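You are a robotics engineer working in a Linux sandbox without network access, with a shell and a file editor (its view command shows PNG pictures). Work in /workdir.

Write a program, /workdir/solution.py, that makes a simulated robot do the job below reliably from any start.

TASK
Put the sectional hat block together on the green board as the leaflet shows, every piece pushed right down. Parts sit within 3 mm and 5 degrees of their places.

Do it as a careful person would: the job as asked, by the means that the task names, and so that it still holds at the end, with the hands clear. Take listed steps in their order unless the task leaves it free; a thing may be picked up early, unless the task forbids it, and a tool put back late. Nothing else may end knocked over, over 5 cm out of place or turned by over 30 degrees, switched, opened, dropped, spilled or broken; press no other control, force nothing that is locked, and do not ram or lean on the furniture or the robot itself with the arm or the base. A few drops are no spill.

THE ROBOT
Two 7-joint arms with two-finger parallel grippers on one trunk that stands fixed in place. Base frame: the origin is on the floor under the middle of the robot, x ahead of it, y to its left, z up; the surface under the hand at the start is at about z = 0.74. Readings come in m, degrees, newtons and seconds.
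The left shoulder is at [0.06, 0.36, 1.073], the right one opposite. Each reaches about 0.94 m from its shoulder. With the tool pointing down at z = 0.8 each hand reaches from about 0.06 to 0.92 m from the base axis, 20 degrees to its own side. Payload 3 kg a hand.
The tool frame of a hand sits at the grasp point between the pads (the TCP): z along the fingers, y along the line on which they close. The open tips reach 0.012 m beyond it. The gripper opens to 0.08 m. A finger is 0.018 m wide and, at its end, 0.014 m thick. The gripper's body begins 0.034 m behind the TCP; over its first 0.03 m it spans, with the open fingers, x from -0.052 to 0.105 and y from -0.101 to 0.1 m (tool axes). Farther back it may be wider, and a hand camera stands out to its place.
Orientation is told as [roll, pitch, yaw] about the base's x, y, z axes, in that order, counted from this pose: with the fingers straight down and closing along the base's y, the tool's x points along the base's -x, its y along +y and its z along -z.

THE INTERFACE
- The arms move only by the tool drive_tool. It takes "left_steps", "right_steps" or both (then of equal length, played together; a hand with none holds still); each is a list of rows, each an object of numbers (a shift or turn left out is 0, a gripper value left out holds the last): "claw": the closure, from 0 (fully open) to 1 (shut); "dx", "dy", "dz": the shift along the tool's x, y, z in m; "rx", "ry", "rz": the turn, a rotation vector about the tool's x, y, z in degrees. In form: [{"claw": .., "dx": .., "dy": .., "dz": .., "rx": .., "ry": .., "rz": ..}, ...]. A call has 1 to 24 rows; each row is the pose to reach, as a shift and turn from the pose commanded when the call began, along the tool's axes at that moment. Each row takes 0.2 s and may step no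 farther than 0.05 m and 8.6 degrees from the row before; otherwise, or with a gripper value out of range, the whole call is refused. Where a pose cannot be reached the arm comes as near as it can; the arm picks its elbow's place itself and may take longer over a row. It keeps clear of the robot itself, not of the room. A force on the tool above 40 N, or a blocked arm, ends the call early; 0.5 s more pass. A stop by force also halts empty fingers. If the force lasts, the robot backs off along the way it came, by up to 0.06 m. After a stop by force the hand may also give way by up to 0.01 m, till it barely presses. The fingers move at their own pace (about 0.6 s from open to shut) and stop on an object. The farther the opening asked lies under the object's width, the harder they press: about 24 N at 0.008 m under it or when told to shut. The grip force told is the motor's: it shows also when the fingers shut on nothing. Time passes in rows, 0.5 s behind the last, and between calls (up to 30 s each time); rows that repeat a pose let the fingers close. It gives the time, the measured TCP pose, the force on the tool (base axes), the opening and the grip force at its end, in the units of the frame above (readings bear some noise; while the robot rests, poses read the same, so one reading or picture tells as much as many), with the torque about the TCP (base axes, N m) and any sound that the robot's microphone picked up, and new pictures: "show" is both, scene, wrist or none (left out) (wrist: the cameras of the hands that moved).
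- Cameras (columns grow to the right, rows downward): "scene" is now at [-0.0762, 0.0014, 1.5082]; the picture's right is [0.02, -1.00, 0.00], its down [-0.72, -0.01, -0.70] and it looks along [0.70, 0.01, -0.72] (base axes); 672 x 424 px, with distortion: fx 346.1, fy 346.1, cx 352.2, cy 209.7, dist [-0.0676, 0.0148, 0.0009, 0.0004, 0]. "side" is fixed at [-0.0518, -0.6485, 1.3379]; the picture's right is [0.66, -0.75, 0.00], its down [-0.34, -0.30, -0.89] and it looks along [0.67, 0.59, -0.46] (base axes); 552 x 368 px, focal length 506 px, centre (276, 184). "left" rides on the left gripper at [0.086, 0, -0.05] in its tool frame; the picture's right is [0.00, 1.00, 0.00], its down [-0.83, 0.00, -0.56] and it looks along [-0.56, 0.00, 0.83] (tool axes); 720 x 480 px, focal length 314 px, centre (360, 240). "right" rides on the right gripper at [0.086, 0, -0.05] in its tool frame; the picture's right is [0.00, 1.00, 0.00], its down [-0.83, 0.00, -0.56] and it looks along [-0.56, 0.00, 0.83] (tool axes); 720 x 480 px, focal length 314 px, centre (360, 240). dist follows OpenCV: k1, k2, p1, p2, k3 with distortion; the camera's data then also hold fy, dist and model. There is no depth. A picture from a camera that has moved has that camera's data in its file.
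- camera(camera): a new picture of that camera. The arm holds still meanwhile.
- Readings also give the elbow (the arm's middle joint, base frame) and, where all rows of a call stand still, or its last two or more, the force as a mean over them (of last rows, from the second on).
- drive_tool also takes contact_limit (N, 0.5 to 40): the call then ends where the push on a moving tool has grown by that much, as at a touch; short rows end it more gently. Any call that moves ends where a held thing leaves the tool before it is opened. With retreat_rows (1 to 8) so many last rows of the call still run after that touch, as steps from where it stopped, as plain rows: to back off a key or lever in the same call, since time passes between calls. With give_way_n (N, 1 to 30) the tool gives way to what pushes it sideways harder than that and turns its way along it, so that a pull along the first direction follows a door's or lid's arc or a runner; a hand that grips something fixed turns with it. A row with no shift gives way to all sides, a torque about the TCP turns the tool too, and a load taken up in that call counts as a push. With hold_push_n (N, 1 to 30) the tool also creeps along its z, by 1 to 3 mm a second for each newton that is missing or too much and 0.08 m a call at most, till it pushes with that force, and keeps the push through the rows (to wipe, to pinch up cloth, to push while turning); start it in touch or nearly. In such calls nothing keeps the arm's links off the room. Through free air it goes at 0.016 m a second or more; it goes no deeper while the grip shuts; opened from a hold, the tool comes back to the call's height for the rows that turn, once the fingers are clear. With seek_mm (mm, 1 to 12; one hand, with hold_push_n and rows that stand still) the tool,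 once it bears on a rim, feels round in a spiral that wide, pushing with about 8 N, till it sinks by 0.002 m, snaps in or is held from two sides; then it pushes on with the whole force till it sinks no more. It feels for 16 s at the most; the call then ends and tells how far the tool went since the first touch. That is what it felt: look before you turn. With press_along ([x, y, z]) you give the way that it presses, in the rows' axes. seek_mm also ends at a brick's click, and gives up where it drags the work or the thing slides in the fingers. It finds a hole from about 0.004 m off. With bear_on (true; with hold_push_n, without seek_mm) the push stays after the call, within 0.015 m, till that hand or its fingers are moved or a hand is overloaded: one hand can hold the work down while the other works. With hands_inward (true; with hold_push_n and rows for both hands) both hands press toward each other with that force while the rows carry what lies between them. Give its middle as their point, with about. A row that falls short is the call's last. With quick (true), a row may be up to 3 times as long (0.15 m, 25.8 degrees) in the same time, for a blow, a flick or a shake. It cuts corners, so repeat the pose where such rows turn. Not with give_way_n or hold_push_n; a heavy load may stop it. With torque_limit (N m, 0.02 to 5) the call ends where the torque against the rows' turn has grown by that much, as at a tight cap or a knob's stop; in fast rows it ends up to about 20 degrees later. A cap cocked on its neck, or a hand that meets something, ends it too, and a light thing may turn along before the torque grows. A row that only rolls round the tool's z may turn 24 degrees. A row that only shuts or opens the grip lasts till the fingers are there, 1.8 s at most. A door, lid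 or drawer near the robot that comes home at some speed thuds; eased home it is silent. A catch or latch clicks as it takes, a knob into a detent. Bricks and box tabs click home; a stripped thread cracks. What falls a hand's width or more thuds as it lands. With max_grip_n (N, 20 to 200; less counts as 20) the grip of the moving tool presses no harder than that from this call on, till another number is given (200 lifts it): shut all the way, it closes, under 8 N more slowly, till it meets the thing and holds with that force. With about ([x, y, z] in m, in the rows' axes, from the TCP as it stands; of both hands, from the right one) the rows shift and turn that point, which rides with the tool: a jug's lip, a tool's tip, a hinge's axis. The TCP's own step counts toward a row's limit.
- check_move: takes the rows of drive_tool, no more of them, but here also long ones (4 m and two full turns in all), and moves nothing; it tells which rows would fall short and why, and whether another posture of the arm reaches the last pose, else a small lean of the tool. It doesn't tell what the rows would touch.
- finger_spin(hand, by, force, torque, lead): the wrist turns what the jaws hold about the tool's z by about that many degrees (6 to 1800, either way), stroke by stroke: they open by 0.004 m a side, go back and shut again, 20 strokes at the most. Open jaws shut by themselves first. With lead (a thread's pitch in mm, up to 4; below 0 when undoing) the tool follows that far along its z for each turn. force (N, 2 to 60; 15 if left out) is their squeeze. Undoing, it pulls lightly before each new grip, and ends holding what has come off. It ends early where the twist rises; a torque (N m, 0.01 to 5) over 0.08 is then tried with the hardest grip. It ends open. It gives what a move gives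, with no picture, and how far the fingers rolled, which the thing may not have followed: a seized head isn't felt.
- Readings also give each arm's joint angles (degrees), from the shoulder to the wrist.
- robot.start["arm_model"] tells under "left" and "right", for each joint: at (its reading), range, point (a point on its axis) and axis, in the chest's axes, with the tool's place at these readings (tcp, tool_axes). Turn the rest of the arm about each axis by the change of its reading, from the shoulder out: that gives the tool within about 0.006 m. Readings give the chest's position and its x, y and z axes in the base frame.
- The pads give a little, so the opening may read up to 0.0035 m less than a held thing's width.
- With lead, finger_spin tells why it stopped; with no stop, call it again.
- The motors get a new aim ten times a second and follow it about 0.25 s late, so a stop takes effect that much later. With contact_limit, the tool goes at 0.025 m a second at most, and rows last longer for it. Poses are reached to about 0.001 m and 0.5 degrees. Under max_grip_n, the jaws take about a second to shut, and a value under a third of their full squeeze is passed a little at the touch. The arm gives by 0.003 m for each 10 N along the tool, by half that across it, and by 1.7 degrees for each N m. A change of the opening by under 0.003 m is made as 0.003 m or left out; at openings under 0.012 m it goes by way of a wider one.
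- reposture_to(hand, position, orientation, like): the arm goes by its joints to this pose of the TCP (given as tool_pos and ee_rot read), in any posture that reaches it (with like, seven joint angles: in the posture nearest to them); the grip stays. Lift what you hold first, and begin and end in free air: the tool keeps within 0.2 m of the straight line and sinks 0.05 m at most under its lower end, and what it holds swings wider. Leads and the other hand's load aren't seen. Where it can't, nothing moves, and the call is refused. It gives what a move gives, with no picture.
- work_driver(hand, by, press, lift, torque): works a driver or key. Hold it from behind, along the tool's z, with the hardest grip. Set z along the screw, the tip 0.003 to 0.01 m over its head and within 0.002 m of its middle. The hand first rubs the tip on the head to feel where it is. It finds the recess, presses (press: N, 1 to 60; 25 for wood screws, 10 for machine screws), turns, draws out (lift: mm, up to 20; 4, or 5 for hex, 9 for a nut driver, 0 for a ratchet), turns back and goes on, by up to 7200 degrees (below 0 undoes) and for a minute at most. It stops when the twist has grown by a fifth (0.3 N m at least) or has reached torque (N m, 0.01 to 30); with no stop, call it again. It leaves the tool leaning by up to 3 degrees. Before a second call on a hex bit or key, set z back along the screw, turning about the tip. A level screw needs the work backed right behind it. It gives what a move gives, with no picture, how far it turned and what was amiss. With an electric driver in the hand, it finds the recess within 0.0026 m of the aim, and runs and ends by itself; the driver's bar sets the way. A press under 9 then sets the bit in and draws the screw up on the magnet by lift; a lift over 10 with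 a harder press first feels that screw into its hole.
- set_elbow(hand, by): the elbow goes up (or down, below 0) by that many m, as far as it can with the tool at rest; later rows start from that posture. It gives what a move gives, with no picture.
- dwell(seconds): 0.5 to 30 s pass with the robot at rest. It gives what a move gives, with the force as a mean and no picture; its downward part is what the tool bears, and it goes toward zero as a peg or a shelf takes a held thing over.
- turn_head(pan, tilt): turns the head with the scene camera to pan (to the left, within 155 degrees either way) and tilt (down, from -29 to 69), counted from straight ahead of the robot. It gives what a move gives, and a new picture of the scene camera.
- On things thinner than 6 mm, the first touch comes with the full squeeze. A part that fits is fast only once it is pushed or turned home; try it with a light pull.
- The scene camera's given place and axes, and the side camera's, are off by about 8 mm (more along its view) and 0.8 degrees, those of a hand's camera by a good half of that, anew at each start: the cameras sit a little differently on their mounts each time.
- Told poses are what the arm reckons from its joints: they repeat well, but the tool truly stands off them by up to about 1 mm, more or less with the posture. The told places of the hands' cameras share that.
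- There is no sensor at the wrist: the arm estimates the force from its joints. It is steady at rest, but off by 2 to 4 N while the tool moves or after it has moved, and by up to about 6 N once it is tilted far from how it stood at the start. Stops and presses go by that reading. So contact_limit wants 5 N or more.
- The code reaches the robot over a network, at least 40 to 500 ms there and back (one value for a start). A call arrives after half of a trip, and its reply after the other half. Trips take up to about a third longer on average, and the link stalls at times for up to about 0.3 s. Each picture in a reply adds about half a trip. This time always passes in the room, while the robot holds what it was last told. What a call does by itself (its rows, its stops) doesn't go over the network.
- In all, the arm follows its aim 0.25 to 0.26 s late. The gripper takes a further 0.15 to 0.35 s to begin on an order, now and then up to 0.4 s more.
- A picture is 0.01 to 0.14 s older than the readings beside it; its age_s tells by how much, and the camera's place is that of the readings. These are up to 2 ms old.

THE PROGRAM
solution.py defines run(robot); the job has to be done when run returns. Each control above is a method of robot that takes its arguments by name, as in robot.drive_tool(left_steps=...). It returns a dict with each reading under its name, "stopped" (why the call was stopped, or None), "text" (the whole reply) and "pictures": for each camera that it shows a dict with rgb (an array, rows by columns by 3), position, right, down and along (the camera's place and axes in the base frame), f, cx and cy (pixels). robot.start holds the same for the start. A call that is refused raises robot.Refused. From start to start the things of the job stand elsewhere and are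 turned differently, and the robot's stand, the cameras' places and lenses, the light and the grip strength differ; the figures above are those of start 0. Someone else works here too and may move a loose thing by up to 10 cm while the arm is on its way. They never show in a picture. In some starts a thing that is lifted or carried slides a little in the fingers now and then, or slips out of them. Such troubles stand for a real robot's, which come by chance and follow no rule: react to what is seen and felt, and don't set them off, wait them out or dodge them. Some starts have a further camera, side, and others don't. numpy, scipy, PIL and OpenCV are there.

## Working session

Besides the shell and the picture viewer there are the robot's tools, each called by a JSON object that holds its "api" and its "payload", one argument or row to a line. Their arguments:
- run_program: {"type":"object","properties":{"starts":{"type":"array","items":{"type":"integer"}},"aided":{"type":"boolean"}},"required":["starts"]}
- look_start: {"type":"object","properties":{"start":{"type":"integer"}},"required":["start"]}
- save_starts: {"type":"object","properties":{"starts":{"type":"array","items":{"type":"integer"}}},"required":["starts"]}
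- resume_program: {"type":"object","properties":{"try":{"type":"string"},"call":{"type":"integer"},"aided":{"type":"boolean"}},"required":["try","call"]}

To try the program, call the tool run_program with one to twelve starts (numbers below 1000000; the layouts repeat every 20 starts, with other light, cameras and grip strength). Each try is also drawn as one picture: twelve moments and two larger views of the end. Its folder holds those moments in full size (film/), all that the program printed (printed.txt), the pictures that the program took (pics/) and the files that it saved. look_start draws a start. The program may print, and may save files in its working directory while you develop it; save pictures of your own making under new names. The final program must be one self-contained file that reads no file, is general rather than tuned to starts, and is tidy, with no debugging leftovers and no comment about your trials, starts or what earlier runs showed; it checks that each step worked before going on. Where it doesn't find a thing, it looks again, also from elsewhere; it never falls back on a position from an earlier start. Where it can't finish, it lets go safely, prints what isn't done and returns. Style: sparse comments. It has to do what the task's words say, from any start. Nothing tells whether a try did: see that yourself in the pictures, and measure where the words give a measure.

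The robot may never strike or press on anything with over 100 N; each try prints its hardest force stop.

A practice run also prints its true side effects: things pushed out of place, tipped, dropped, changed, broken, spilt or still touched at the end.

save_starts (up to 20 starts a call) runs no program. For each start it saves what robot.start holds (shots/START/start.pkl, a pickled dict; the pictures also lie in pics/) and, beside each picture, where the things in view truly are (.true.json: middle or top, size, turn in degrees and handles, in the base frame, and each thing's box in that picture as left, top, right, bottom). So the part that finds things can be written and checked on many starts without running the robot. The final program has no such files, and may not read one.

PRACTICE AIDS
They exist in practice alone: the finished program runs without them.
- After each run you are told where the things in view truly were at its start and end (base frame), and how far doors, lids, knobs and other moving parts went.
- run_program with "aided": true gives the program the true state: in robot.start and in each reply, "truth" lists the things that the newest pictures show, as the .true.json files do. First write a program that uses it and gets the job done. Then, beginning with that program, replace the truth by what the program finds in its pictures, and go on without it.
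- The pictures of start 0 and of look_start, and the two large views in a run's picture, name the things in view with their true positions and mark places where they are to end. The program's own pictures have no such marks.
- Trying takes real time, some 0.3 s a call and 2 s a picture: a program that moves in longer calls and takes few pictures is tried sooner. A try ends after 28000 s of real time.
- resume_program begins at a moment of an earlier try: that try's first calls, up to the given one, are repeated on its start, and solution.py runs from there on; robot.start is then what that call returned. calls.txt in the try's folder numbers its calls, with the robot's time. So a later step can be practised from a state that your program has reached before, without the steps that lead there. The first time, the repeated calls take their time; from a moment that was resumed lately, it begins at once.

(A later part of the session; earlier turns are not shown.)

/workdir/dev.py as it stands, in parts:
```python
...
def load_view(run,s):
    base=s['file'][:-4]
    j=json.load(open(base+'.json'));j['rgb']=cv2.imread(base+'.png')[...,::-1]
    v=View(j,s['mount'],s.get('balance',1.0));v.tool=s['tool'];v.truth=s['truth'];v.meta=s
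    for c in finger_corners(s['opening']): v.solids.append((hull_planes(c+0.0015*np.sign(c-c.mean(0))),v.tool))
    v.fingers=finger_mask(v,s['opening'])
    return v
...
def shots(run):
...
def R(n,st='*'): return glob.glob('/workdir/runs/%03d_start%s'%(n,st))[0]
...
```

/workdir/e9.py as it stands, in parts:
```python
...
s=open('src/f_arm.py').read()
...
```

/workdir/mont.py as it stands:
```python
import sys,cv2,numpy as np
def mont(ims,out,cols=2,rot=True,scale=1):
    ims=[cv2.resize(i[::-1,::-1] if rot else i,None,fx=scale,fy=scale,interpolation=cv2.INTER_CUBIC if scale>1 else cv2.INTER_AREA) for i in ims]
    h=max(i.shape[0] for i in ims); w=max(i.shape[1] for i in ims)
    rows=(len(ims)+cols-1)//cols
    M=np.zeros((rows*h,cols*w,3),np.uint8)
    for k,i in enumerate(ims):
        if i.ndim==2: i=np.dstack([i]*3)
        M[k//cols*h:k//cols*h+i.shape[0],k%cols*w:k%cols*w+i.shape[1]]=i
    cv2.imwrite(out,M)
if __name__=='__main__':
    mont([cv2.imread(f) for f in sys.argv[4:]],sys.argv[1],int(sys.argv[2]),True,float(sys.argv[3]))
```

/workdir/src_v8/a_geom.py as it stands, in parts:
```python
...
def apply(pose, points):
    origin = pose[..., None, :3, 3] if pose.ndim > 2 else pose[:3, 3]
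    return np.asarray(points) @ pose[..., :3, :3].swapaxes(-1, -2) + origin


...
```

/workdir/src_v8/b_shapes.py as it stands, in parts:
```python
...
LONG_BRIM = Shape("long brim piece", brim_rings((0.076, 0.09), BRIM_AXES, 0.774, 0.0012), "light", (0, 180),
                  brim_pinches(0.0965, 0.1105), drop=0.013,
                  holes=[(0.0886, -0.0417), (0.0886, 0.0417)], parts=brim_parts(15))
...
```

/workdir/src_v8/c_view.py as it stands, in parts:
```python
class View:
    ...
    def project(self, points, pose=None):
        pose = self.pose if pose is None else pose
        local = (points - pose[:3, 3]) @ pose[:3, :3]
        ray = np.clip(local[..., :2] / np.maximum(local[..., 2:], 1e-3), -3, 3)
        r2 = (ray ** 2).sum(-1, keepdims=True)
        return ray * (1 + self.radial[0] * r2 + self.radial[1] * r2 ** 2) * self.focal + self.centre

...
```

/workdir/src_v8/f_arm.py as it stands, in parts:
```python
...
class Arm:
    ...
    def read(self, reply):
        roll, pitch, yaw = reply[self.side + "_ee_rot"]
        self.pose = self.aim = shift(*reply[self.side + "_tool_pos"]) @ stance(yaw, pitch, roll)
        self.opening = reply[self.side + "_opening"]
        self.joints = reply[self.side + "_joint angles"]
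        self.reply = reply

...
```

{"api": "run_program", "payload": {
  "starts": [161,162,165,169,175,179]
}}

```text
start 161: the program ran to its end; ended at 1154 s after 573 calls; force stops 0; side effects: none; picture: runs/053_start161/film.png
truly, at the start (base frame, m): long brim piece middle [0.59, 0.17, 0.752], turned 0.0 degrees; short brim piece middle [0.59, 0.25, 0.752], turned 90.0 degrees; crown end piece middle [0.543, -0.234, 0.777], turned -88.0 degrees; crown side piece middle [0.66, -0.254, 0.777], turned 83.0 degrees; sizing slip middle [0.521, -0.413, 0.782], turned -87.0 degrees; long brim piece middle [0.574, 0.333, 0.752], turned 1.0 degrees; short brim piece middle [0.621, 0.436, 0.752], turned 86.0 degrees; crown end piece middle [0.52, -0.329, 0.777], turned -104.0 degrees; crown side piece middle [0.619, -0.514, 0.777], turned 73.0 degrees; sizing slip middle [0.522, -0.449, 0.782], turned -87.0 degrees; crown wedge middle [0.655, -0.349, 0.777], turned -108.0 degrees; slip holder middle [0.521, -0.431, 0.751], turned -87.0 degrees; leaflet middle [0.826, -0.32, 0.873], turned 90.0 degrees; leaflet middle [0.832, 0.179, 0.873], turned -89.0 degrees
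truly, at the end (base frame, m): long brim piece middle [0.506, -0.03, 0.77], turned 90.0 degrees; short brim piece middle [0.592, -0.127, 0.77], turned -90.0 degrees; crown end piece middle [0.592, -0.089, 0.795], turned -90.0 degrees; crown side piece middle [0.545, -0.03, 0.795], turned 90.0 degrees; sizing slip middle [0.592, -0.004, 0.795], turned 90.0 degrees; long brim piece middle [0.678, -0.03, 0.77], turned -90.0 degrees; short brim piece middle [0.592, 0.067, 0.77], turned 90.0 degrees; crown end piece middle [0.593, 0.029, 0.795], turned 90.0 degrees; crown side piece middle [0.639, -0.03, 0.795], turned -90.0 degrees; sizing slip middle [0.594, -0.056, 0.795], turned -90.0 degrees; crown wedge middle [0.592, -0.03, 0.795], turned -90.0 degrees; yellow felt flower middle [0.505, 0.53, 0.746], turned -67.0 degrees; slip holder middle [0.521, -0.431, 0.751], turned -87.0 degrees; red felt flower middle [0.505, 0.615, 0.746], turned -90.0 degrees; blue felt flower middle [0.59, 0.53, 0.746], turned -21.0 degrees; pink felt flower middle [0.59, 0.615, 0.746], turned -44.0 degrees
Looking again: the long brim piece slipped out of the fingers.
Looking again: the long brim piece is no longer in its place.
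Looking again: the short brim piece slipped out of the fingers.
Looking again: the crown end piece slipped out of the fingers.
Looking again: the crown side piece slipped out of the fingers.
Looking again: the crown wedge slipped out of the fingers.
Looking again: the crown wedge slipped out of the fingers.
The hat block is together.

start 162: the program ran to its end; ended at 995 s after 445 calls; force stops 0; side effects: none; picture: runs/053_start162/film.png
truly, at the start (base frame, m): long brim piece middle [0.632, 0.058, 0.752], turned 0.0 degrees; short brim piece middle [0.685, 0.138, 0.752], turned 90.0 degrees; crown end piece middle [0.559, -0.337, 0.777], turned -91.0 degrees; crown side piece middle [0.695, -0.323, 0.777], turned -86.0 degrees; sizing slip middle [0.594, -0.535, 0.782], turned -111.0 degrees; long brim piece middle [0.643, 0.232, 0.752], turned 2.0 degrees; short brim piece middle [0.613, 0.324, 0.752], turned 84.0 degrees; crown end piece middle [0.584, -0.433, 0.777], turned -77.0 degrees; crown side piece middle [0.717, -0.595, 0.777], turned -153.0 degrees; sizing slip middle [0.582, -0.569, 0.782], turned -111.0 degrees; crown wedge middle [0.702, -0.425, 0.777], turned -100.0 degrees; leaflet middle [0.883, 0.085, 0.873], turned -90.0 degrees; slip holder middle [0.588, -0.552, 0.751], turned -111.0 degrees
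truly, at the end (base frame, m): long brim piece middle [0.727, -0.13, 0.77], turned -90.0 degrees; short brim piece middle [0.642, -0.227, 0.77], turned -90.0 degrees; crown end piece middle [0.641, -0.189, 0.795], turned -90.0 degrees; crown side piece middle [0.689, -0.13, 0.795], turned -90.0 degrees; sizing slip middle [0.64, -0.104, 0.795], turned 90.0 degrees; long brim piece middle [0.556, -0.13, 0.77], turned 90.0 degrees; short brim piece middle [0.643, -0.033, 0.77], turned 90.0 degrees; crown end piece middle [0.642, -0.07, 0.795], turned 90.0 degrees; crown side piece middle [0.595, -0.13, 0.795], turned 90.0 degrees; sizing slip middle [0.64, -0.156, 0.795], turned -90.0 degrees; crown wedge middle [0.642, -0.13, 0.795], turned -90.0 degrees; red felt flower middle [0.555, 0.515, 0.746], turned -90.0 degrees; yellow felt flower middle [0.555, 0.43, 0.746], turned -67.0 degrees; slip holder middle [0.588, -0.552, 0.751], turned -111.0 degrees; pink felt flower middle [0.64, 0.515, 0.746], turned -44.0 degrees; blue felt flower middle [0.64, 0.43, 0.746], turned -21.0 degrees
Looking again: the crown side piece slipped out of the fingers.
Looking again: the crown wedge slipped out of the fingers.
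Looking again: the right hand did not get through: out of reach.
The hat block is together.

start 165: the program ran to its end; ended at 1824 s after 810 calls; force stops 0; side effects: none; picture: runs/053_start165/film.png
truly, at the start (base frame, m): long brim piece middle [0.612, 0.115, 0.752], turned 0.0 degrees; short brim piece middle [0.59, 0.2, 0.752], turned 90.0 degrees; crown end piece middle [0.523, -0.281, 0.777], turned -105.0 degrees; crown side piece middle [0.681, -0.281, 0.777], turned -89.0 degrees; sizing slip middle [0.528, -0.509, 0.782], turned -104.0 degrees; long brim piece middle [0.59, 0.28, 0.752], turned 0.0 degrees; short brim piece middle [0.518, 0.371, 0.752], turned 90.0 degrees; crown end piece middle [0.54, -0.395, 0.777], turned -87.0 degrees; crown side piece middle [0.677, -0.476, 0.777], turned -76.0 degrees; sizing slip middle [0.52, -0.544, 0.782], turned -104.0 degrees; crown wedge middle [0.672, -0.378, 0.777], turned -178.0 degrees; slip holder middle [0.524, -0.526, 0.751], turned -104.0 degrees; leaflet middle [0.826, -0.37, 0.873], turned 90.0 degrees
truly, at the end (base frame, m): long brim piece middle [0.506, -0.08, 0.77], turned 90.0 degrees; short brim piece middle [0.592, -0.177, 0.77], turned -90.0 degrees; crown end piece middle [0.592, -0.139, 0.795], turned -90.0 degrees; crown side piece middle [0.545, -0.079, 0.795], turned 90.0 degrees; sizing slip middle [0.591, -0.053, 0.795], turned 90.0 degrees; long brim piece middle [0.678, -0.08, 0.77], turned -90.0 degrees; short brim piece middle [0.592, 0.017, 0.77], turned 90.0 degrees; crown end piece middle [0.592, -0.021, 0.795], turned 90.0 degrees; crown side piece middle [0.639, -0.079, 0.795], turned -90.0 degrees; sizing slip middle [0.593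, -0.105, 0.795], turned -90.0 degrees; crown wedge middle [0.593, -0.079, 0.795], turned -90.0 degrees; yellow felt flower middle [0.505, 0.48, 0.746], turned -67.0 degrees; slip holder middle [0.524, -0.527, 0.751], turned -103.0 degrees; red felt flower middle [0.505, 0.565, 0.746], turned -90.0 degrees; blue felt flower middle [0.59, 0.48, 0.746], turned -21.0 degrees; pink felt flower middle [0.59, 0.565, 0.746], turned -44.0 degrees
Looking again: the long brim piece slipped out of the fingers.
Looking again: the short brim piece is no longer in its place.
Looking again: the crown end piece slipped out of the fingers.
Looking again: the crown side piece slipped out of the fingers.
Looking again: the crown wedge slipped out of the fingers.
Looking again: the sizing slip slipped out of the fingers.
Looking again: the sizing slip slipped out of the fingers.
The hat block is together.

start 169: the program ran to its end; ended at 1659 s after 738 calls; force stops 0; side effects: none; picture: runs/053_start169/film.png
truly, at the start (base frame, m): long brim piece middle [0.657, 0.263, 0.752], turned 174.0 degrees; short brim piece middle [0.69, 0.35, 0.752], turned 90.0 degrees; crown end piece middle [0.643, -0.126, 0.777], turned -94.0 degrees; crown side piece middle [0.762, -0.12, 0.777], turned -80.0 degrees; sizing slip middle [0.654, -0.362, 0.782], turned -66.0 degrees; long brim piece middle [0.69, 0.43, 0.752], turned 0.0 degrees; short brim piece middle [0.636, 0.523, 0.752], turned 96.0 degrees; crown end piece middle [0.615, -0.236, 0.777], turned -77.0 degrees; crown side piece middle [0.76, -0.287, 0.777], turned -92.0 degrees; sizing slip middle [0.669, -0.395, 0.782], turned -66.0 degrees; crown wedge middle [0.749, -0.207, 0.777], turned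 24.0 degrees; slip holder middle [0.662, -0.378, 0.751], turned -66.0 degrees; leaflet middle [0.939, 0.268, 0.873], turned -86.0 degrees; leaflet middle [0.926, -0.22, 0.873], turned 90.0 degrees
truly, at the end (base frame, m): long brim piece middle [0.606, 0.07, 0.77], turned 90.0 degrees; short brim piece middle [0.692, -0.027, 0.77], turned -90.0 degrees; crown end piece middle [0.692, 0.129, 0.795], turned 90.0 degrees; crown side piece middle [0.739, 0.07, 0.795], turned -90.0 degrees; sizing slip middle [0.694, 0.044, 0.795], turned -90.0 degrees; long brim piece middle [0.777, 0.07, 0.77], turned -90.0 degrees; short brim piece middle [0.692, 0.167, 0.77], turned 90.0 degrees; crown end piece middle [0.693, 0.011, 0.795], turned -90.0 degrees; crown side piece middle [0.645, 0.07, 0.795], turned 90.0 degrees; sizing slip middle [0.69, 0.096, 0.795], turned 90.0 degrees; crown wedge middle [0.692, 0.07, 0.795], turned 90.0 degrees; yellow felt flower middle [0.605, 0.63, 0.746], turned -67.0 degrees; slip holder middle [0.644, -0.394, 0.751], turned -61.0 degrees; red felt flower middle [0.605, 0.715, 0.746], turned -90.0 degrees
truly, parts that move: iron heat dial turns from 0 (shut) to 270 (open) degrees: 0 at the start, 0 to 0 on the way, 0 at the end
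Looking again: the long brim piece is no longer in its place.
Looking again: the short brim piece slipped out of the fingers.
Looking again: the crown end piece slipped out of the fingers.
Looking again: the crown side piece slipped out of the fingers.
Looking again: the crown side piece slipped out of the fingers.
Looking again: the crown wedge slipped out of the fingers.
Looking again: the sizing slip slipped out of the fingers.
Looking again: the sizing slip slipped out of the fingers.
The hat block is together.

start 175: the program ran to its end; ended at 1126 s after 509 calls; force stops 0; side effects: none; picture: runs/053_start175/film.png
truly, at the start (base frame, m): long brim piece middle [0.733, 0.213, 0.752], turned -2.0 degrees; short brim piece middle [0.74, 0.3, 0.752], turned 90.0 degrees; crown end piece middle [0.639, -0.178, 0.777], turned -111.0 degrees; crown side piece middle [0.789, -0.176, 0.777], turned -71.0 degrees; sizing slip middle [0.715, -0.402, 0.782], turned -67.0 degrees; long brim piece middle [0.74, 0.38, 0.752], turned 0.0 degrees; short brim piece middle [0.637, 0.478, 0.752], turned 81.0 degrees; crown end piece middle [0.64, -0.287, 0.777], turned -91.0 degrees; crown side piece middle [0.825, -0.355, 0.777], turned -90.0 degrees; sizing slip middle [0.729, -0.435, 0.782], turned -67.0 degrees; crown wedge middle [0.757, -0.287, 0.777], turned -73.0 degrees; slip holder middle [0.722, -0.418, 0.751], turned -67.0 degrees
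truly, at the end (base frame, m): long brim piece middle [0.827, 0.02, 0.77], turned 90.0 degrees; short brim piece middle [0.742, -0.077, 0.77], turned -90.0 degrees; crown end piece middle [0.742, 0.079, 0.795], turned 90.0 degrees; crown side piece middle [0.695, 0.021, 0.795], turned 90.0 degrees; sizing slip middle [0.74, 0.047, 0.795], turned 90.0 degrees; long brim piece middle [0.656, 0.02, 0.77], turned 90.0 degrees; short brim piece middle [0.742, 0.117, 0.77], turned 90.0 degrees; crown end piece middle [0.742, -0.039, 0.795], turned -90.0 degrees; crown side piece middle [0.789, 0.021, 0.795], turned -90.0 degrees; sizing slip middle [0.742, -0.006, 0.795], turned -90.0 degrees; crown wedge middle [0.742, 0.021, 0.795], turned 90.0 degrees; yellow felt flower middle [0.655, 0.58, 0.746], turned -67.0 degrees; red felt flower middle [0.655, 0.665, 0.746], turned -90.0 degrees
truly, parts that move: iron heat dial turns from 0 (shut) to 270 (open) degrees: 0 at the start, 0 to 0 on the way, 0 at the end
Looking again: the long brim piece slipped out of the fingers.
Looking again: the crown end piece slipped out of the fingers.
Looking again: the crown side piece slipped out of the fingers.
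The hat block is together.

start 179: the program ran to its end; ended at 1059 s after 523 calls; force stops 0; side effects: none; picture: runs/053_start179/film.png
truly, at the start (base frame, m): long brim piece middle [0.698, 0.113, 0.752], turned -1.0 degrees; short brim piece middle [0.69, 0.2, 0.752], turned 90.0 degrees; crown end piece middle [0.52, -0.275, 0.777], turned -103.0 degrees; crown side piece middle [0.694, -0.338, 0.777], turned -96.0 degrees; sizing slip middle [0.615, -0.468, 0.782], turned -82.0 degrees; long brim piece middle [0.69, 0.28, 0.752], turned 0.0 degrees; short brim piece middle [0.592, 0.382, 0.752], turned 103.0 degrees; crown end piece middle [0.571, -0.384, 0.777], turned -100.0 degrees; crown side piece middle [0.665, -0.576, 0.777], turned -76.0 degrees; sizing slip middle [0.62, -0.504, 0.782], turned -82.0 degrees; crown wedge middle [0.792, -0.325, 0.777], turned 93.0 degrees; slip holder middle [0.618, -0.486, 0.751], turned -82.0 degrees
truly, at the end (base frame, m): long brim piece middle [0.606, -0.08, 0.77], turned 90.0 degrees; short brim piece middle [0.692, 0.017, 0.77], turned 90.0 degrees; crown end piece middle [0.692, -0.139, 0.795], turned -90.0 degrees; crown side piece middle [0.739, -0.079, 0.795], turned -90.0 degrees; sizing slip middle [0.69, -0.105, 0.795], turned -90.0 degrees; long brim piece middle [0.778, -0.08, 0.77], turned -90.0 degrees; short brim piece middle [0.692, -0.177, 0.77], turned -90.0 degrees; crown end piece middle [0.692, -0.021, 0.795], turned 90.0 degrees; crown side piece middle [0.645, -0.079, 0.795], turned 90.0 degrees; sizing slip middle [0.694, -0.053, 0.795], turned 90.0 degrees; crown wedge middle [0.692, -0.08, 0.795], turned 90.0 degrees; yellow felt flower middle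 [0.605, 0.48, 0.746], turned -67.0 degrees; slip holder middle [0.618, -0.486, 0.751], turned -82.0 degrees; red felt flower middle [0.605, 0.565, 0.746], turned -90.0 degrees; blue felt flower middle [0.69, 0.48, 0.746], turned -21.0 degrees; pink felt flower middle [0.69, 0.565, 0.746], turned -44.0 degrees
Looking again: the long brim piece is no longer in its place.
Looking again: the short brim piece slipped out of the fingers.
Looking again: the crown side piece slipped out of the fingers.
Looking again: the crown side piece slipped out of the fingers.
Looking again: the sizing slip slipped out of the fingers.
The hat block is together.
```

```bash
cd /workdir; grep -n -E "==|INJECT|TROUBLE|found long|inspect" runs/053_start175/log.txt | sed -n 1,14p | cut -c1-170; python - <<'E'
exec(open('dev.py').read())
S=shots(R(53,175));print([(s['call'],s['tag'],s['side'][0]) for s in S if 45<s['call']<135]);print([(s['call'],s['tag']) for s in S[-3:]])
E
```

```text
3:[25]   found long brim piece (739.5 380.2 739.9) yaw 90.2 tilt 0.0 -0.0 0.75 none
4:[25]   found long brim piece (733.6 213.2 739.9) yaw 87.7 tilt 0.0 0.0 0.79 none
15:[46] == long brim piece seat 180 left cost 0.1 G [10, 0, 16] ax 0 tool [-182, 0, 0] skew 0  from (733.6 213.2 739.9) yaw 87.7 tilt 0.0 0.0
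19:[62] INJECT long brim piece (629.6 19.7 810.1) yaw -179.7 tilt -0.0 0.0
20:[65] TROUBLE the long brim piece slipped out of the fingers 
21:[75]   found long brim piece (510.3 20.3 739.6) yaw -12.4 tilt -0.0 0.0 0.79 none
22:[75] == long brim piece seat 180 left cost 0.8 G [9, 11, 16] ax 0 tool [-175, 0, 0] skew 0  from (739.5 380.2 739.9) yaw 90.2 tilt 0.0 -0.0
30:[100]   inspect [-0.7, -0.8, -0.0, -0.0, -0.0, 0.4] 0.71
31:[100] == long brim piece seat 0 left cost 6.4 G [2, 43, 16] ax 0 tool [-82, -24, -3] skew 0  from (510.3 20.3 739.6) yaw -12.4 tilt -0.0 0.0
39:[124]   inspect [-0.4, -0.3, 0.0, -0.0, -0.0, 0.5] 0.77
40:[124] == short brim piece seat 90 left cost 0.0 G [12, 0, 16] ax 0 tool [-9, 0, 0] skew 0  from (635.3 477.3 739.9) yaw 81.4 tilt 0.0 -0.0
49:[150]   inspect [-1.0, -1.0, 0.0, 0.0, 0.0, -0.2] 0.75
50:[150] == short brim piece seat -90 left cost 2.9 G [11, 9, 22] ax 0 tool [-173, -3, 24] skew 0  from (739.8 299.8 739.9) yaw 90.4 tilt 0.0 0.0
58:[176]   inspect [-0.8, -0.9, -0.1, -0.0, -0.0, -0.2] 0.76
[(46, 'survey', 'r'), (51, 'pick', 'l'), (53, 'pick', 'l'), (58, 'take', 'l'), (67, 'scan', 'l'), (69, 'scan', 'l'), (71, 'scan', 'l'), (73, 'scan', 'l'), (75, 'scan', 'l'), (78, 'pick', 'l'), (80, 'pick', 'l'), (85, 'take', 'l'), (89, 'refit_load', 'l'), (100, 'finish', 'l'), (103, 'pick', 'l'), (105, 'pick', 'l'), (110, 'take', 'l'), (113, 'refit_load', 'l'), (124, 'finish', 'l'), (128, 'pick', 'l'), (130, 'pick', 'l')]
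[(503, 'verify'), (506, 'verify'), (508, 'verify')]
```

```bash
cd /workdir && python - <<'E'
exec(open('dev.py').read())
S={s['call']:s for s in shots(R(53,175))}
ims=[]
for c in (51,53,103,105):
    s=S[c];v=load_view(0,s)
    P=[b for a,b,_ in s['pieces'] if a=='long brim piece'];p=min(P,key=lambda b:np.linalg.norm(b[:2,3]-v.tool[:2,3]))
    u=v.project(apply(p,LONG_BRIM.corners));lo=np.clip(u.min(0)-15,0,None).astype(int);hi=(u.max(0)+15).astype(int)
    im=cv2.imread(s['file'])[lo[1]:hi[1],lo[0]:hi[0]];k=min(600/im.shape[0],450/im.shape[1])
    ims.append(cv2.resize(im,None,fx=k,fy=k,interpolation=cv2.INTER_CUBIC))
mont(ims,'tmp/m.png',4,True,1)
E
```

```text
(no output)
```

View /workdir/tmp/m.png

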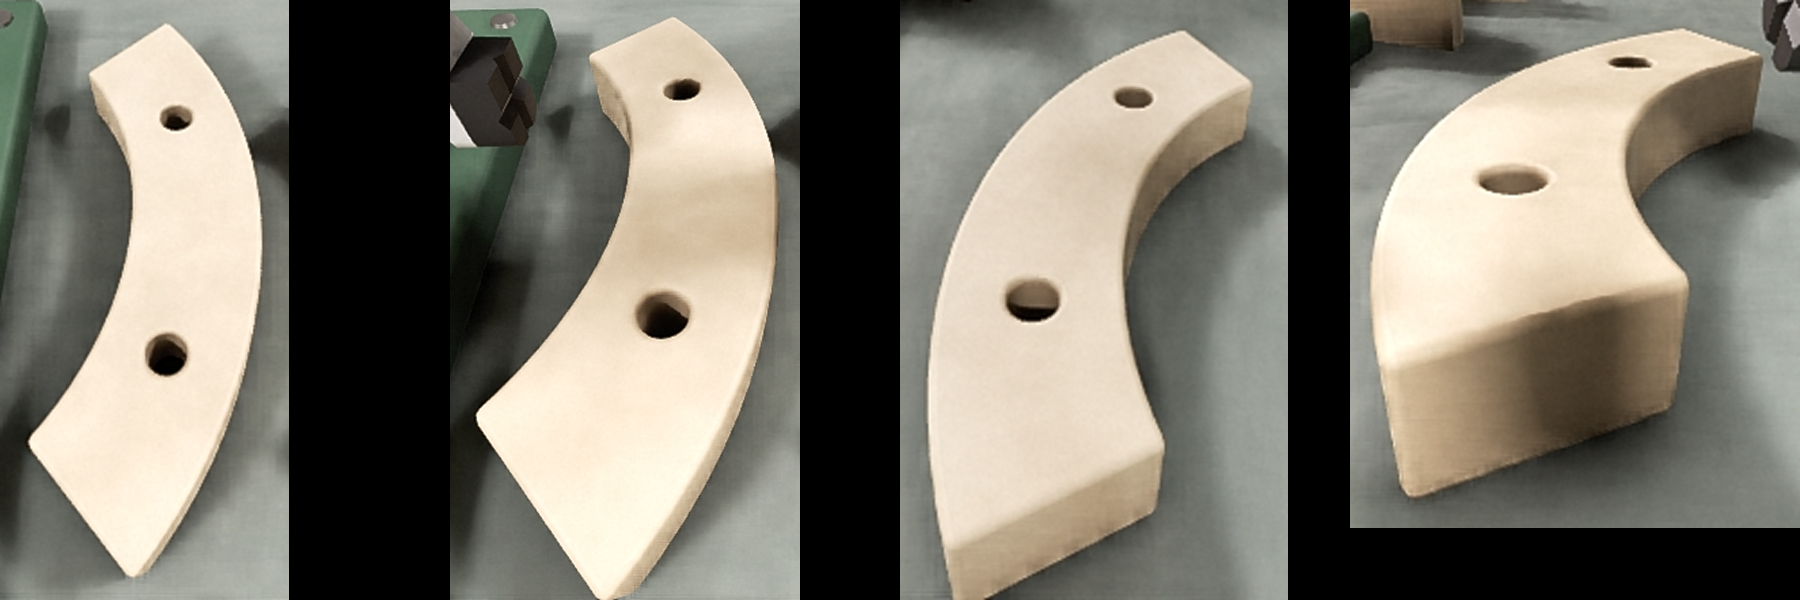

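```bash
cd /workdir && python - <<'E'
import cv2
im=cv2.imread('runs/053_start175/film.png');print(im.shape)
cv2.imwrite('tmp/m.png',cv2.resize(im[600:,:640],None,fx=1.6,fy=1.6,interpolation=cv2.INTER_CUBIC))
E
for f in runs/0{32,39,40,43,51,52,53}_start*/log.txt; do awk -v f=${f:5:12} '/== (long|short) brim/{h=$0} /INJECT (long|short)/{print f,$0} /TROUBLE the (long|short) brim.*slipped/{t=1} t&&/found (long|short)/{print f,"   ",$0; t=0}' $f; done | sed 's/ brim piece//' | cut -c1-110 | head -60
```

```text
(1000, 1280, 3)
040_start121     [74]   found long (484.6 168.1 739.6) yaw 92.3 tilt 0.0 -0.0 0.86 none
043_start131 [63] INJECT long (599.8 -29.4 797.9) yaw 179.8 tilt -0.0 0.0
043_start131     [81]   found long (493.0 -29.2 739.6) yaw 3.6 tilt -0.0 0.0 0.86 none
043_start131 [166] INJECT short (659.7 90.9 801.8) yaw 89.8 tilt 0.0 0.0
043_start131     [180]   found short (626.7 97.4 757.6) yaw 90.7 tilt -0.2 -0.1 0.75 none
043_start132 [63] INJECT long (557.6 48.2 797.9) yaw -179.8 tilt 0.0 0.0
043_start132     [77]   found long (529.4 65.9 739.4) yaw 177.8 tilt 0.0 -0.0 0.81 none
043_start135 [88] INJECT long (822.7 140.0 801.5) yaw 32.4 tilt 4.1 2.8
043_start135     [101]   found long (819.2 181.6 753.4) yaw 39.3 tilt -9.1 7.0 0.78 none
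043_start135     [172]   found short (581.7 380.9 739.6) yaw 84.1 tilt -0.0 -0.0 0.71 none
043_start135 [186] INJECT short (524.5 280.6 760.4) yaw 84.3 tilt 0.2 -0.1
043_start135     [201]   found short (539.7 307.1 739.5) yaw 84.9 tilt -0.0 -0.0 0.73 none
043_start136 [63] INJECT long (402.9 -79.9 767.7) yaw -179.7 tilt 0.0 -0.0
043_start136     [82]   found long (373.5 -80.8 739.4) yaw -179.9 tilt -0.0 -0.0 0.88 none
043_start136 [145] INJECT short (437.2 345.2 760.1) yaw 88.1 tilt 0.0 0.2
043_start136     [160]   found short (438.6 368.7 739.7) yaw 85.8 tilt -0.0 0.0 0.79 none
051_start151     [176]   found short (486.9 29.9 739.8) yaw -37.1 tilt 0.0 -0.0 0.74 none
051_start151     [203]   found short (487.2 28.8 739.8) yaw -37.3 tilt 0.0 -0.0 0.77 none
051_start152     [73]   found long (690.2 215.5 740.0) yaw 92.0 tilt -0.0 -0.0 0.76 none
051_start153     [143]   found short (650.1 479.5 739.6) yaw 83.4 tilt 0.0 -0.0 0.8 none
051_start156     [175]   found short (576.7 -188.9 775.3) yaw -93.2 tilt -1.8 32.0 0.7 none
052_start163     [75]   found long (591.2 211.5 739.8) yaw 85.1 tilt -0.0 -0.0 0.86 none
053_start161 [63] INJECT long (427.4 -31.3 791.0) yaw -179.9 tilt -0.0 0.0
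053_start161     [82]   found long (399.5 -31.0 739.8) yaw 179.6 tilt 0.0 0.0 0.84 none
053_start161 [166] INJECT short (426.8 229.9 796.2) yaw 89.0 tilt 0.0 -0.1
053_start161     [181]   found short (427.6 263.0 739.8) yaw 87.5 tilt -0.0 0.0 0.78 none
053_start165 [61] INJECT long (421.1 -32.0 789.8) yaw -179.9 tilt -0.0 -0.0
053_start165     [76]   found long (393.8 -16.6 739.4) yaw 179.2 tilt 0.0 -0.0 0.85 none
053_start169     [143]   found short (584.1 496.0 739.4) yaw 99.3 tilt -0.0 -0.0 0.74 none
053_start175 [62] INJECT long (629.6 19.7 810.1) yaw -179.7 tilt -0.0 0.0
053_start175     [75]   found long (510.3 20.3 739.6) yaw -12.4 tilt -0.0 0.0 0.79 none
053_start179 [152] INJECT short (622.1 62.5 806.1) yaw 90.2 tilt 0.0 -0.0
053_start179     [165]   found short (598.0 77.6 750.5) yaw 98.5 tilt 2.9 20.5 0.72 none
```

View /workdir/tmp/m.png

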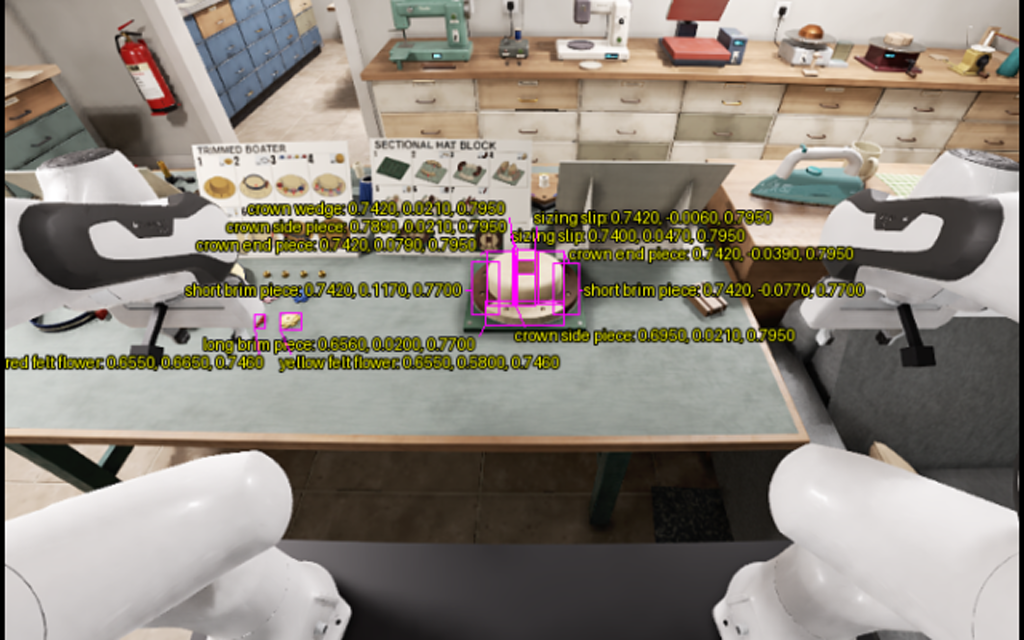

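```bash
cd /workdir; cat mkres.py; cat t60.py; grep -n "def recover" -A12 src/h_job.py; grep -n "shape.holes and" -B1 -A2 src/e_find.py
```

```text
# mkres.py RUN START CALL : solution.py that restores the state of the first picture after CALL (hands must be empty)
exec(open('t_p2.py').read().split("if __name__")[0])
import os
run,st,call=int(sys.argv[1]),sys.argv[2],int(sys.argv[3])
S=shots(R(run,st));s=[s for s in S if s['call']>call][0]
A={}
for side in ('left','right'):
    q=[q for q in S if q['side']==side and q['board'] is not None][-1];v=load_view(0,q)
    A[side]=dict(mount=q['mount'].tolist(),board=q['board'].tolist(),balance=np.array(q['balance']).tolist(),camera=(inverse(q['tool'])@v.told).tolist())
slots=[b.tolist() for a,b,c in [q for q in S if len(q['pieces'])==11][0]['pieces'] if a==SLIP.name]
open('res.py','w').write(f'''
RES={dict(arms=A,slots=slots,pieces=[(a,b.tolist(),c) for a,b,c in s['pieces']])!r}
_ai=Arm.__init__
def ai(self,robot,side):
    robot.start['pictures']=dict(robot.start.get('pictures') or {{}});robot.start['pictures'][side]=dict(rgb=np.zeros((2,2,3)),right=[1,0,0],down=[0,1,0],along=[0,0,1],position=[0,0,0],f=1,cx=1,cy=1)
    _ai(self,robot,side)
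    for k,v in RES['arms'][side].items(): setattr(self,k,np.array(v))
Arm.__init__=ai
def fb(self):
    self.board=self.arms[1].board;self.slots=[np.array(p) for p in RES['slots']]
    self.pieces=[Piece(SH[a],np.array(b),c) for a,b,c in RES['pieces']]
    CALLS[0]={call}
    if self.missing(): self.free_hands();self.scan(np.array({[float(x) for x in sys.argv[4:6]]} or self.board[:2,3]))
Bench.find_board=fb
''')
os.system('./build.sh aid.py res.py')
print([(a,fmt(b),c) for a,b,c in s['pieces'] if c is None])
# planner over resting faces x yaws x table spots
exec(open('t_plan.py').read().split("if __name__")[0])
FACES={'up':np.eye(4),'down':turn(x=180),'x+':turn(y=90),'x-':turn(y=-90),'y+':turn(x=-90),'y-':turn(x=90)}
def resting(shape,face,x,y,yaw):
    p=turn(z=yaw)@FACES[face];p=shift(*(np.array([x,y,.8])-apply(p,shape.core)))@p
    return laid_flat(shape,p)
def staged(s,shape):
    job=layout(s);k=LEAFLET_ORDER.index(shape)
    job.pieces=[p for p in job.pieces if LEAFLET_ORDER.index(p.shape)>k]+[Piece(q,seat_pose(job.board,q,a),a) for q in LEAFLET_ORDER[:k] for a in q.seats]
    return job
if __name__=='__main__' and sys.argv[0]=='t60.py':
  s=int(sys.argv[1])
  for k in map(int,sys.argv[2]):
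    shape=LEAFLET_ORDER[k];job=staged(s,shape);rng=np.random.default_rng(k)
    for face in {0:('up','down','x+','x-'),1:('down','x-'),2:('down','x-','x+'),3:('down','x-','x+','y+'),4:('down','x+','y+'),5:('x+','x-')}[k]:
        out=[];t0=time.time()
        for spot in ((-.24,-.05),(-.22,.25),(-.22,-.3)):
            yaw=rng.uniform(0,360)
            p=Piece(shape,resting(shape,face,*(job.board[:2,3]+spot),yaw));job.pieces.append(p)
            pl=Planner(job.arms,job.board,job.relief(p),p).plan(shape.seats[rng.integers(len(shape.seats))])
            out.append('%3.0f:%s%s%.0f'%(yaw,'H'*(pl.air is not None),'D'*(pl.ending is not None and pl.ending.seat is None),pl.cost))
            job.pieces.remove(p)
        print(shape.name,face,' '.join(out),'t%.0f'%(time.time()-t0),flush=True)
512:    def recover(self, in_doubt=False):
513-        """Frees the hands, and looks anew for the piece that was in work and for any other that is missing."""
514-        self.free_hands()
515-        if in_doubt:
516-            self.verify()
517-        if self.piece:
518-            self.pieces.remove(self.piece)
519-            self.last_seen, self.piece = self.piece.core()[:2], None
520-        self.search(self.last_seen)
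521-
522-    def undone(self):
523-        return [shape for shape in LEAFLET_ORDER for _ in self.open_seats(shape)]
524-
113-        pose, support = refined(pose, FREE)
114:        if shape.holes and pose[2, 2] < 0:
115-            pose, support = refined(pose @ shift(z=shape.height) @ turn(x=180), FREE)
116-        flat = laid_flat(shape, pose)
```

```bash
cd /workdir && ls && wc -l src/*.py && sed -n 470,580p src/h_job.py
```

```text
aid.py
build.sh
cal0.pkl
dbg.py
dev.py
e1.py
e2.py
e3.py
e4.py
e5.py
e6.py
e7.py
e8.py
e9.py
ed.py
exp1.py
final_v1.py
final_v2.py
final_v3.py
g.sh
inject.py
joints.txt
log.txt
mkres.py
mont.py
old
pics
res.py
runs
shots
show.py
solution.py
src
src_v1
src_v2
src_v3
src_v4
src_v5
src_v6
src_v7
src_v8
start0
strip.py
t19.py
t20.py
t21.py
t30.py
t31.py
t32.py
t33.py
t34.py
t40.py
t41.py
t42.py
t43.py
t50.py
t51.py
t52.py
t53.py
t54.py
t55.py
t56.py
t57.py
t58.py
t60.py
t61.py
t62.py
t63.py
t_board.py
t_p2.py
t_plan.py
tmp
  140 src/a_geom.py
   48 src/aa_hand.py
  221 src/b_shapes.py
  125 src/c_view.py
  142 src/d_fit.py
  140 src/e_find.py
  260 src/f_arm.py
  259 src/g_plan.py
  568 src/h_job.py
 1903 total

    def advance(self, shape):
        """Makes one move toward seating a kind of piece."""
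        if not self.loose(shape):
            raise Trouble(f"a {shape.name} is nowhere to be seen")
        for piece, seat in product(self.loose(shape), self.open_seats(shape)):
            goal = seat_pose(self.board, shape, seat)
            if fits_seat(shape, goal, piece.pose, shape.drop + 0.005) and self.presses[shape, seat] < 2:
                self.piece = piece
                return self.finish(self.nearest_arm(goal[:2, 3]), piece, seat, fits_seat(shape, goal, piece.pose))
        if shape is SLIP:
            self.centre_wedge()
            for piece in self.loose(SLIP):
                if abs(piece.pose[2, 0]) > 0.4:
                    self.settle_face(piece)
        plan = self.plan(shape)
        self.piece = plan.piece
        if np.isinf(plan.cost):
            self.drag(plan.piece)
            return self.recover()
        self.describe(plan)
        self.pick(plan)
        if plan.air is not None:
            self.hand_over(plan)
        self.deliver(plan.ending)
        if plan.ending.seat is not None:
            self.finish(plan.ending.arm, plan.piece, plan.ending.seat)

    def free_hands(self):
        for arm in self.arms:
            if not arm.load and arm.pose[2, 3] < TABLE_Z + 0.12:
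                if arm.opening > 0.003:
                    arm.grip(arm.opening + 0.01)
                away = way_out(arm.pose)
                arm.go(moved(arm.aim, (TABLE_Z + 0.13 - arm.pose[2, 3]) * away / away[2]), 0.015)
        for arm in self.arms:
            if arm.load:
                with suppress(Trouble):
                    self.set_down(arm)
            if arm.load:
                self.let_go(arm)

    def recover(self, in_doubt=False):
        """Frees the hands, and looks anew for the piece that was in work and for any other that is missing."""
        self.free_hands()
        if in_doubt:
            self.verify()
        if self.piece:
            self.pieces.remove(self.piece)
            self.last_seen, self.piece = self.piece.core()[:2], None
        self.search(self.last_seen)

    def undone(self):
        return [shape for shape in LEAFLET_ORDER for _ in self.open_seats(shape)]

    def build(self):
        """Works through the leaflet, taking up each trouble as it comes, until the block has passed its check."""
        self.find_board()
        self.last_seen = self.board[:2, 3] + [-0.05, 0.4 if {LONG_BRIM, SHORT_BRIM} & set(self.missing()) else -0.4]
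        troubles, unsure = Counter(), bool(self.missing())
        while self.undone():
            shape = self.undone()[0]
            try:
                if unsure:
                    self.recover(troubles[shape] % 8 > 5)
                self.advance(self.undone()[0])
                self.piece, unsure = None, False
                if not self.undone():
                    self.verify()
                    if self.undone():
                        raise Trouble(f"a {self.undone()[0].name} is not in its place")
            except Exception as trouble:
                troubles[shape] += 1 if isinstance(trouble, Mishap) else 2
                unsure = True
                log("TROUBLE", trouble, "" if isinstance(trouble, Trouble) else traceback.format_exc())
                if troubles[shape] > 24 or self.searches > 2:
                    raise
                print(f"Looking again: {trouble}.")

    def leave(self):
        """Puts down what is still held and clears the hands away."""
        with suppress(Trouble, self.robot.Refused):
            self.free_hands()
        for arm in self.arms if self.board is not None else ():
            with suppress(Trouble, self.robot.Refused):
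                arm.park(self.relief())


def run(robot):
    job = Job(robot)
    try:
        job.build()
    except Exception as trouble:
        print(f"Stopped: {trouble}.")
    job.leave()
    if job.undone():
        print("Not in place: " + ", ".join(shape.name for shape in job.undone()) + ".")
    else:
        print("The hat block is together.")
```

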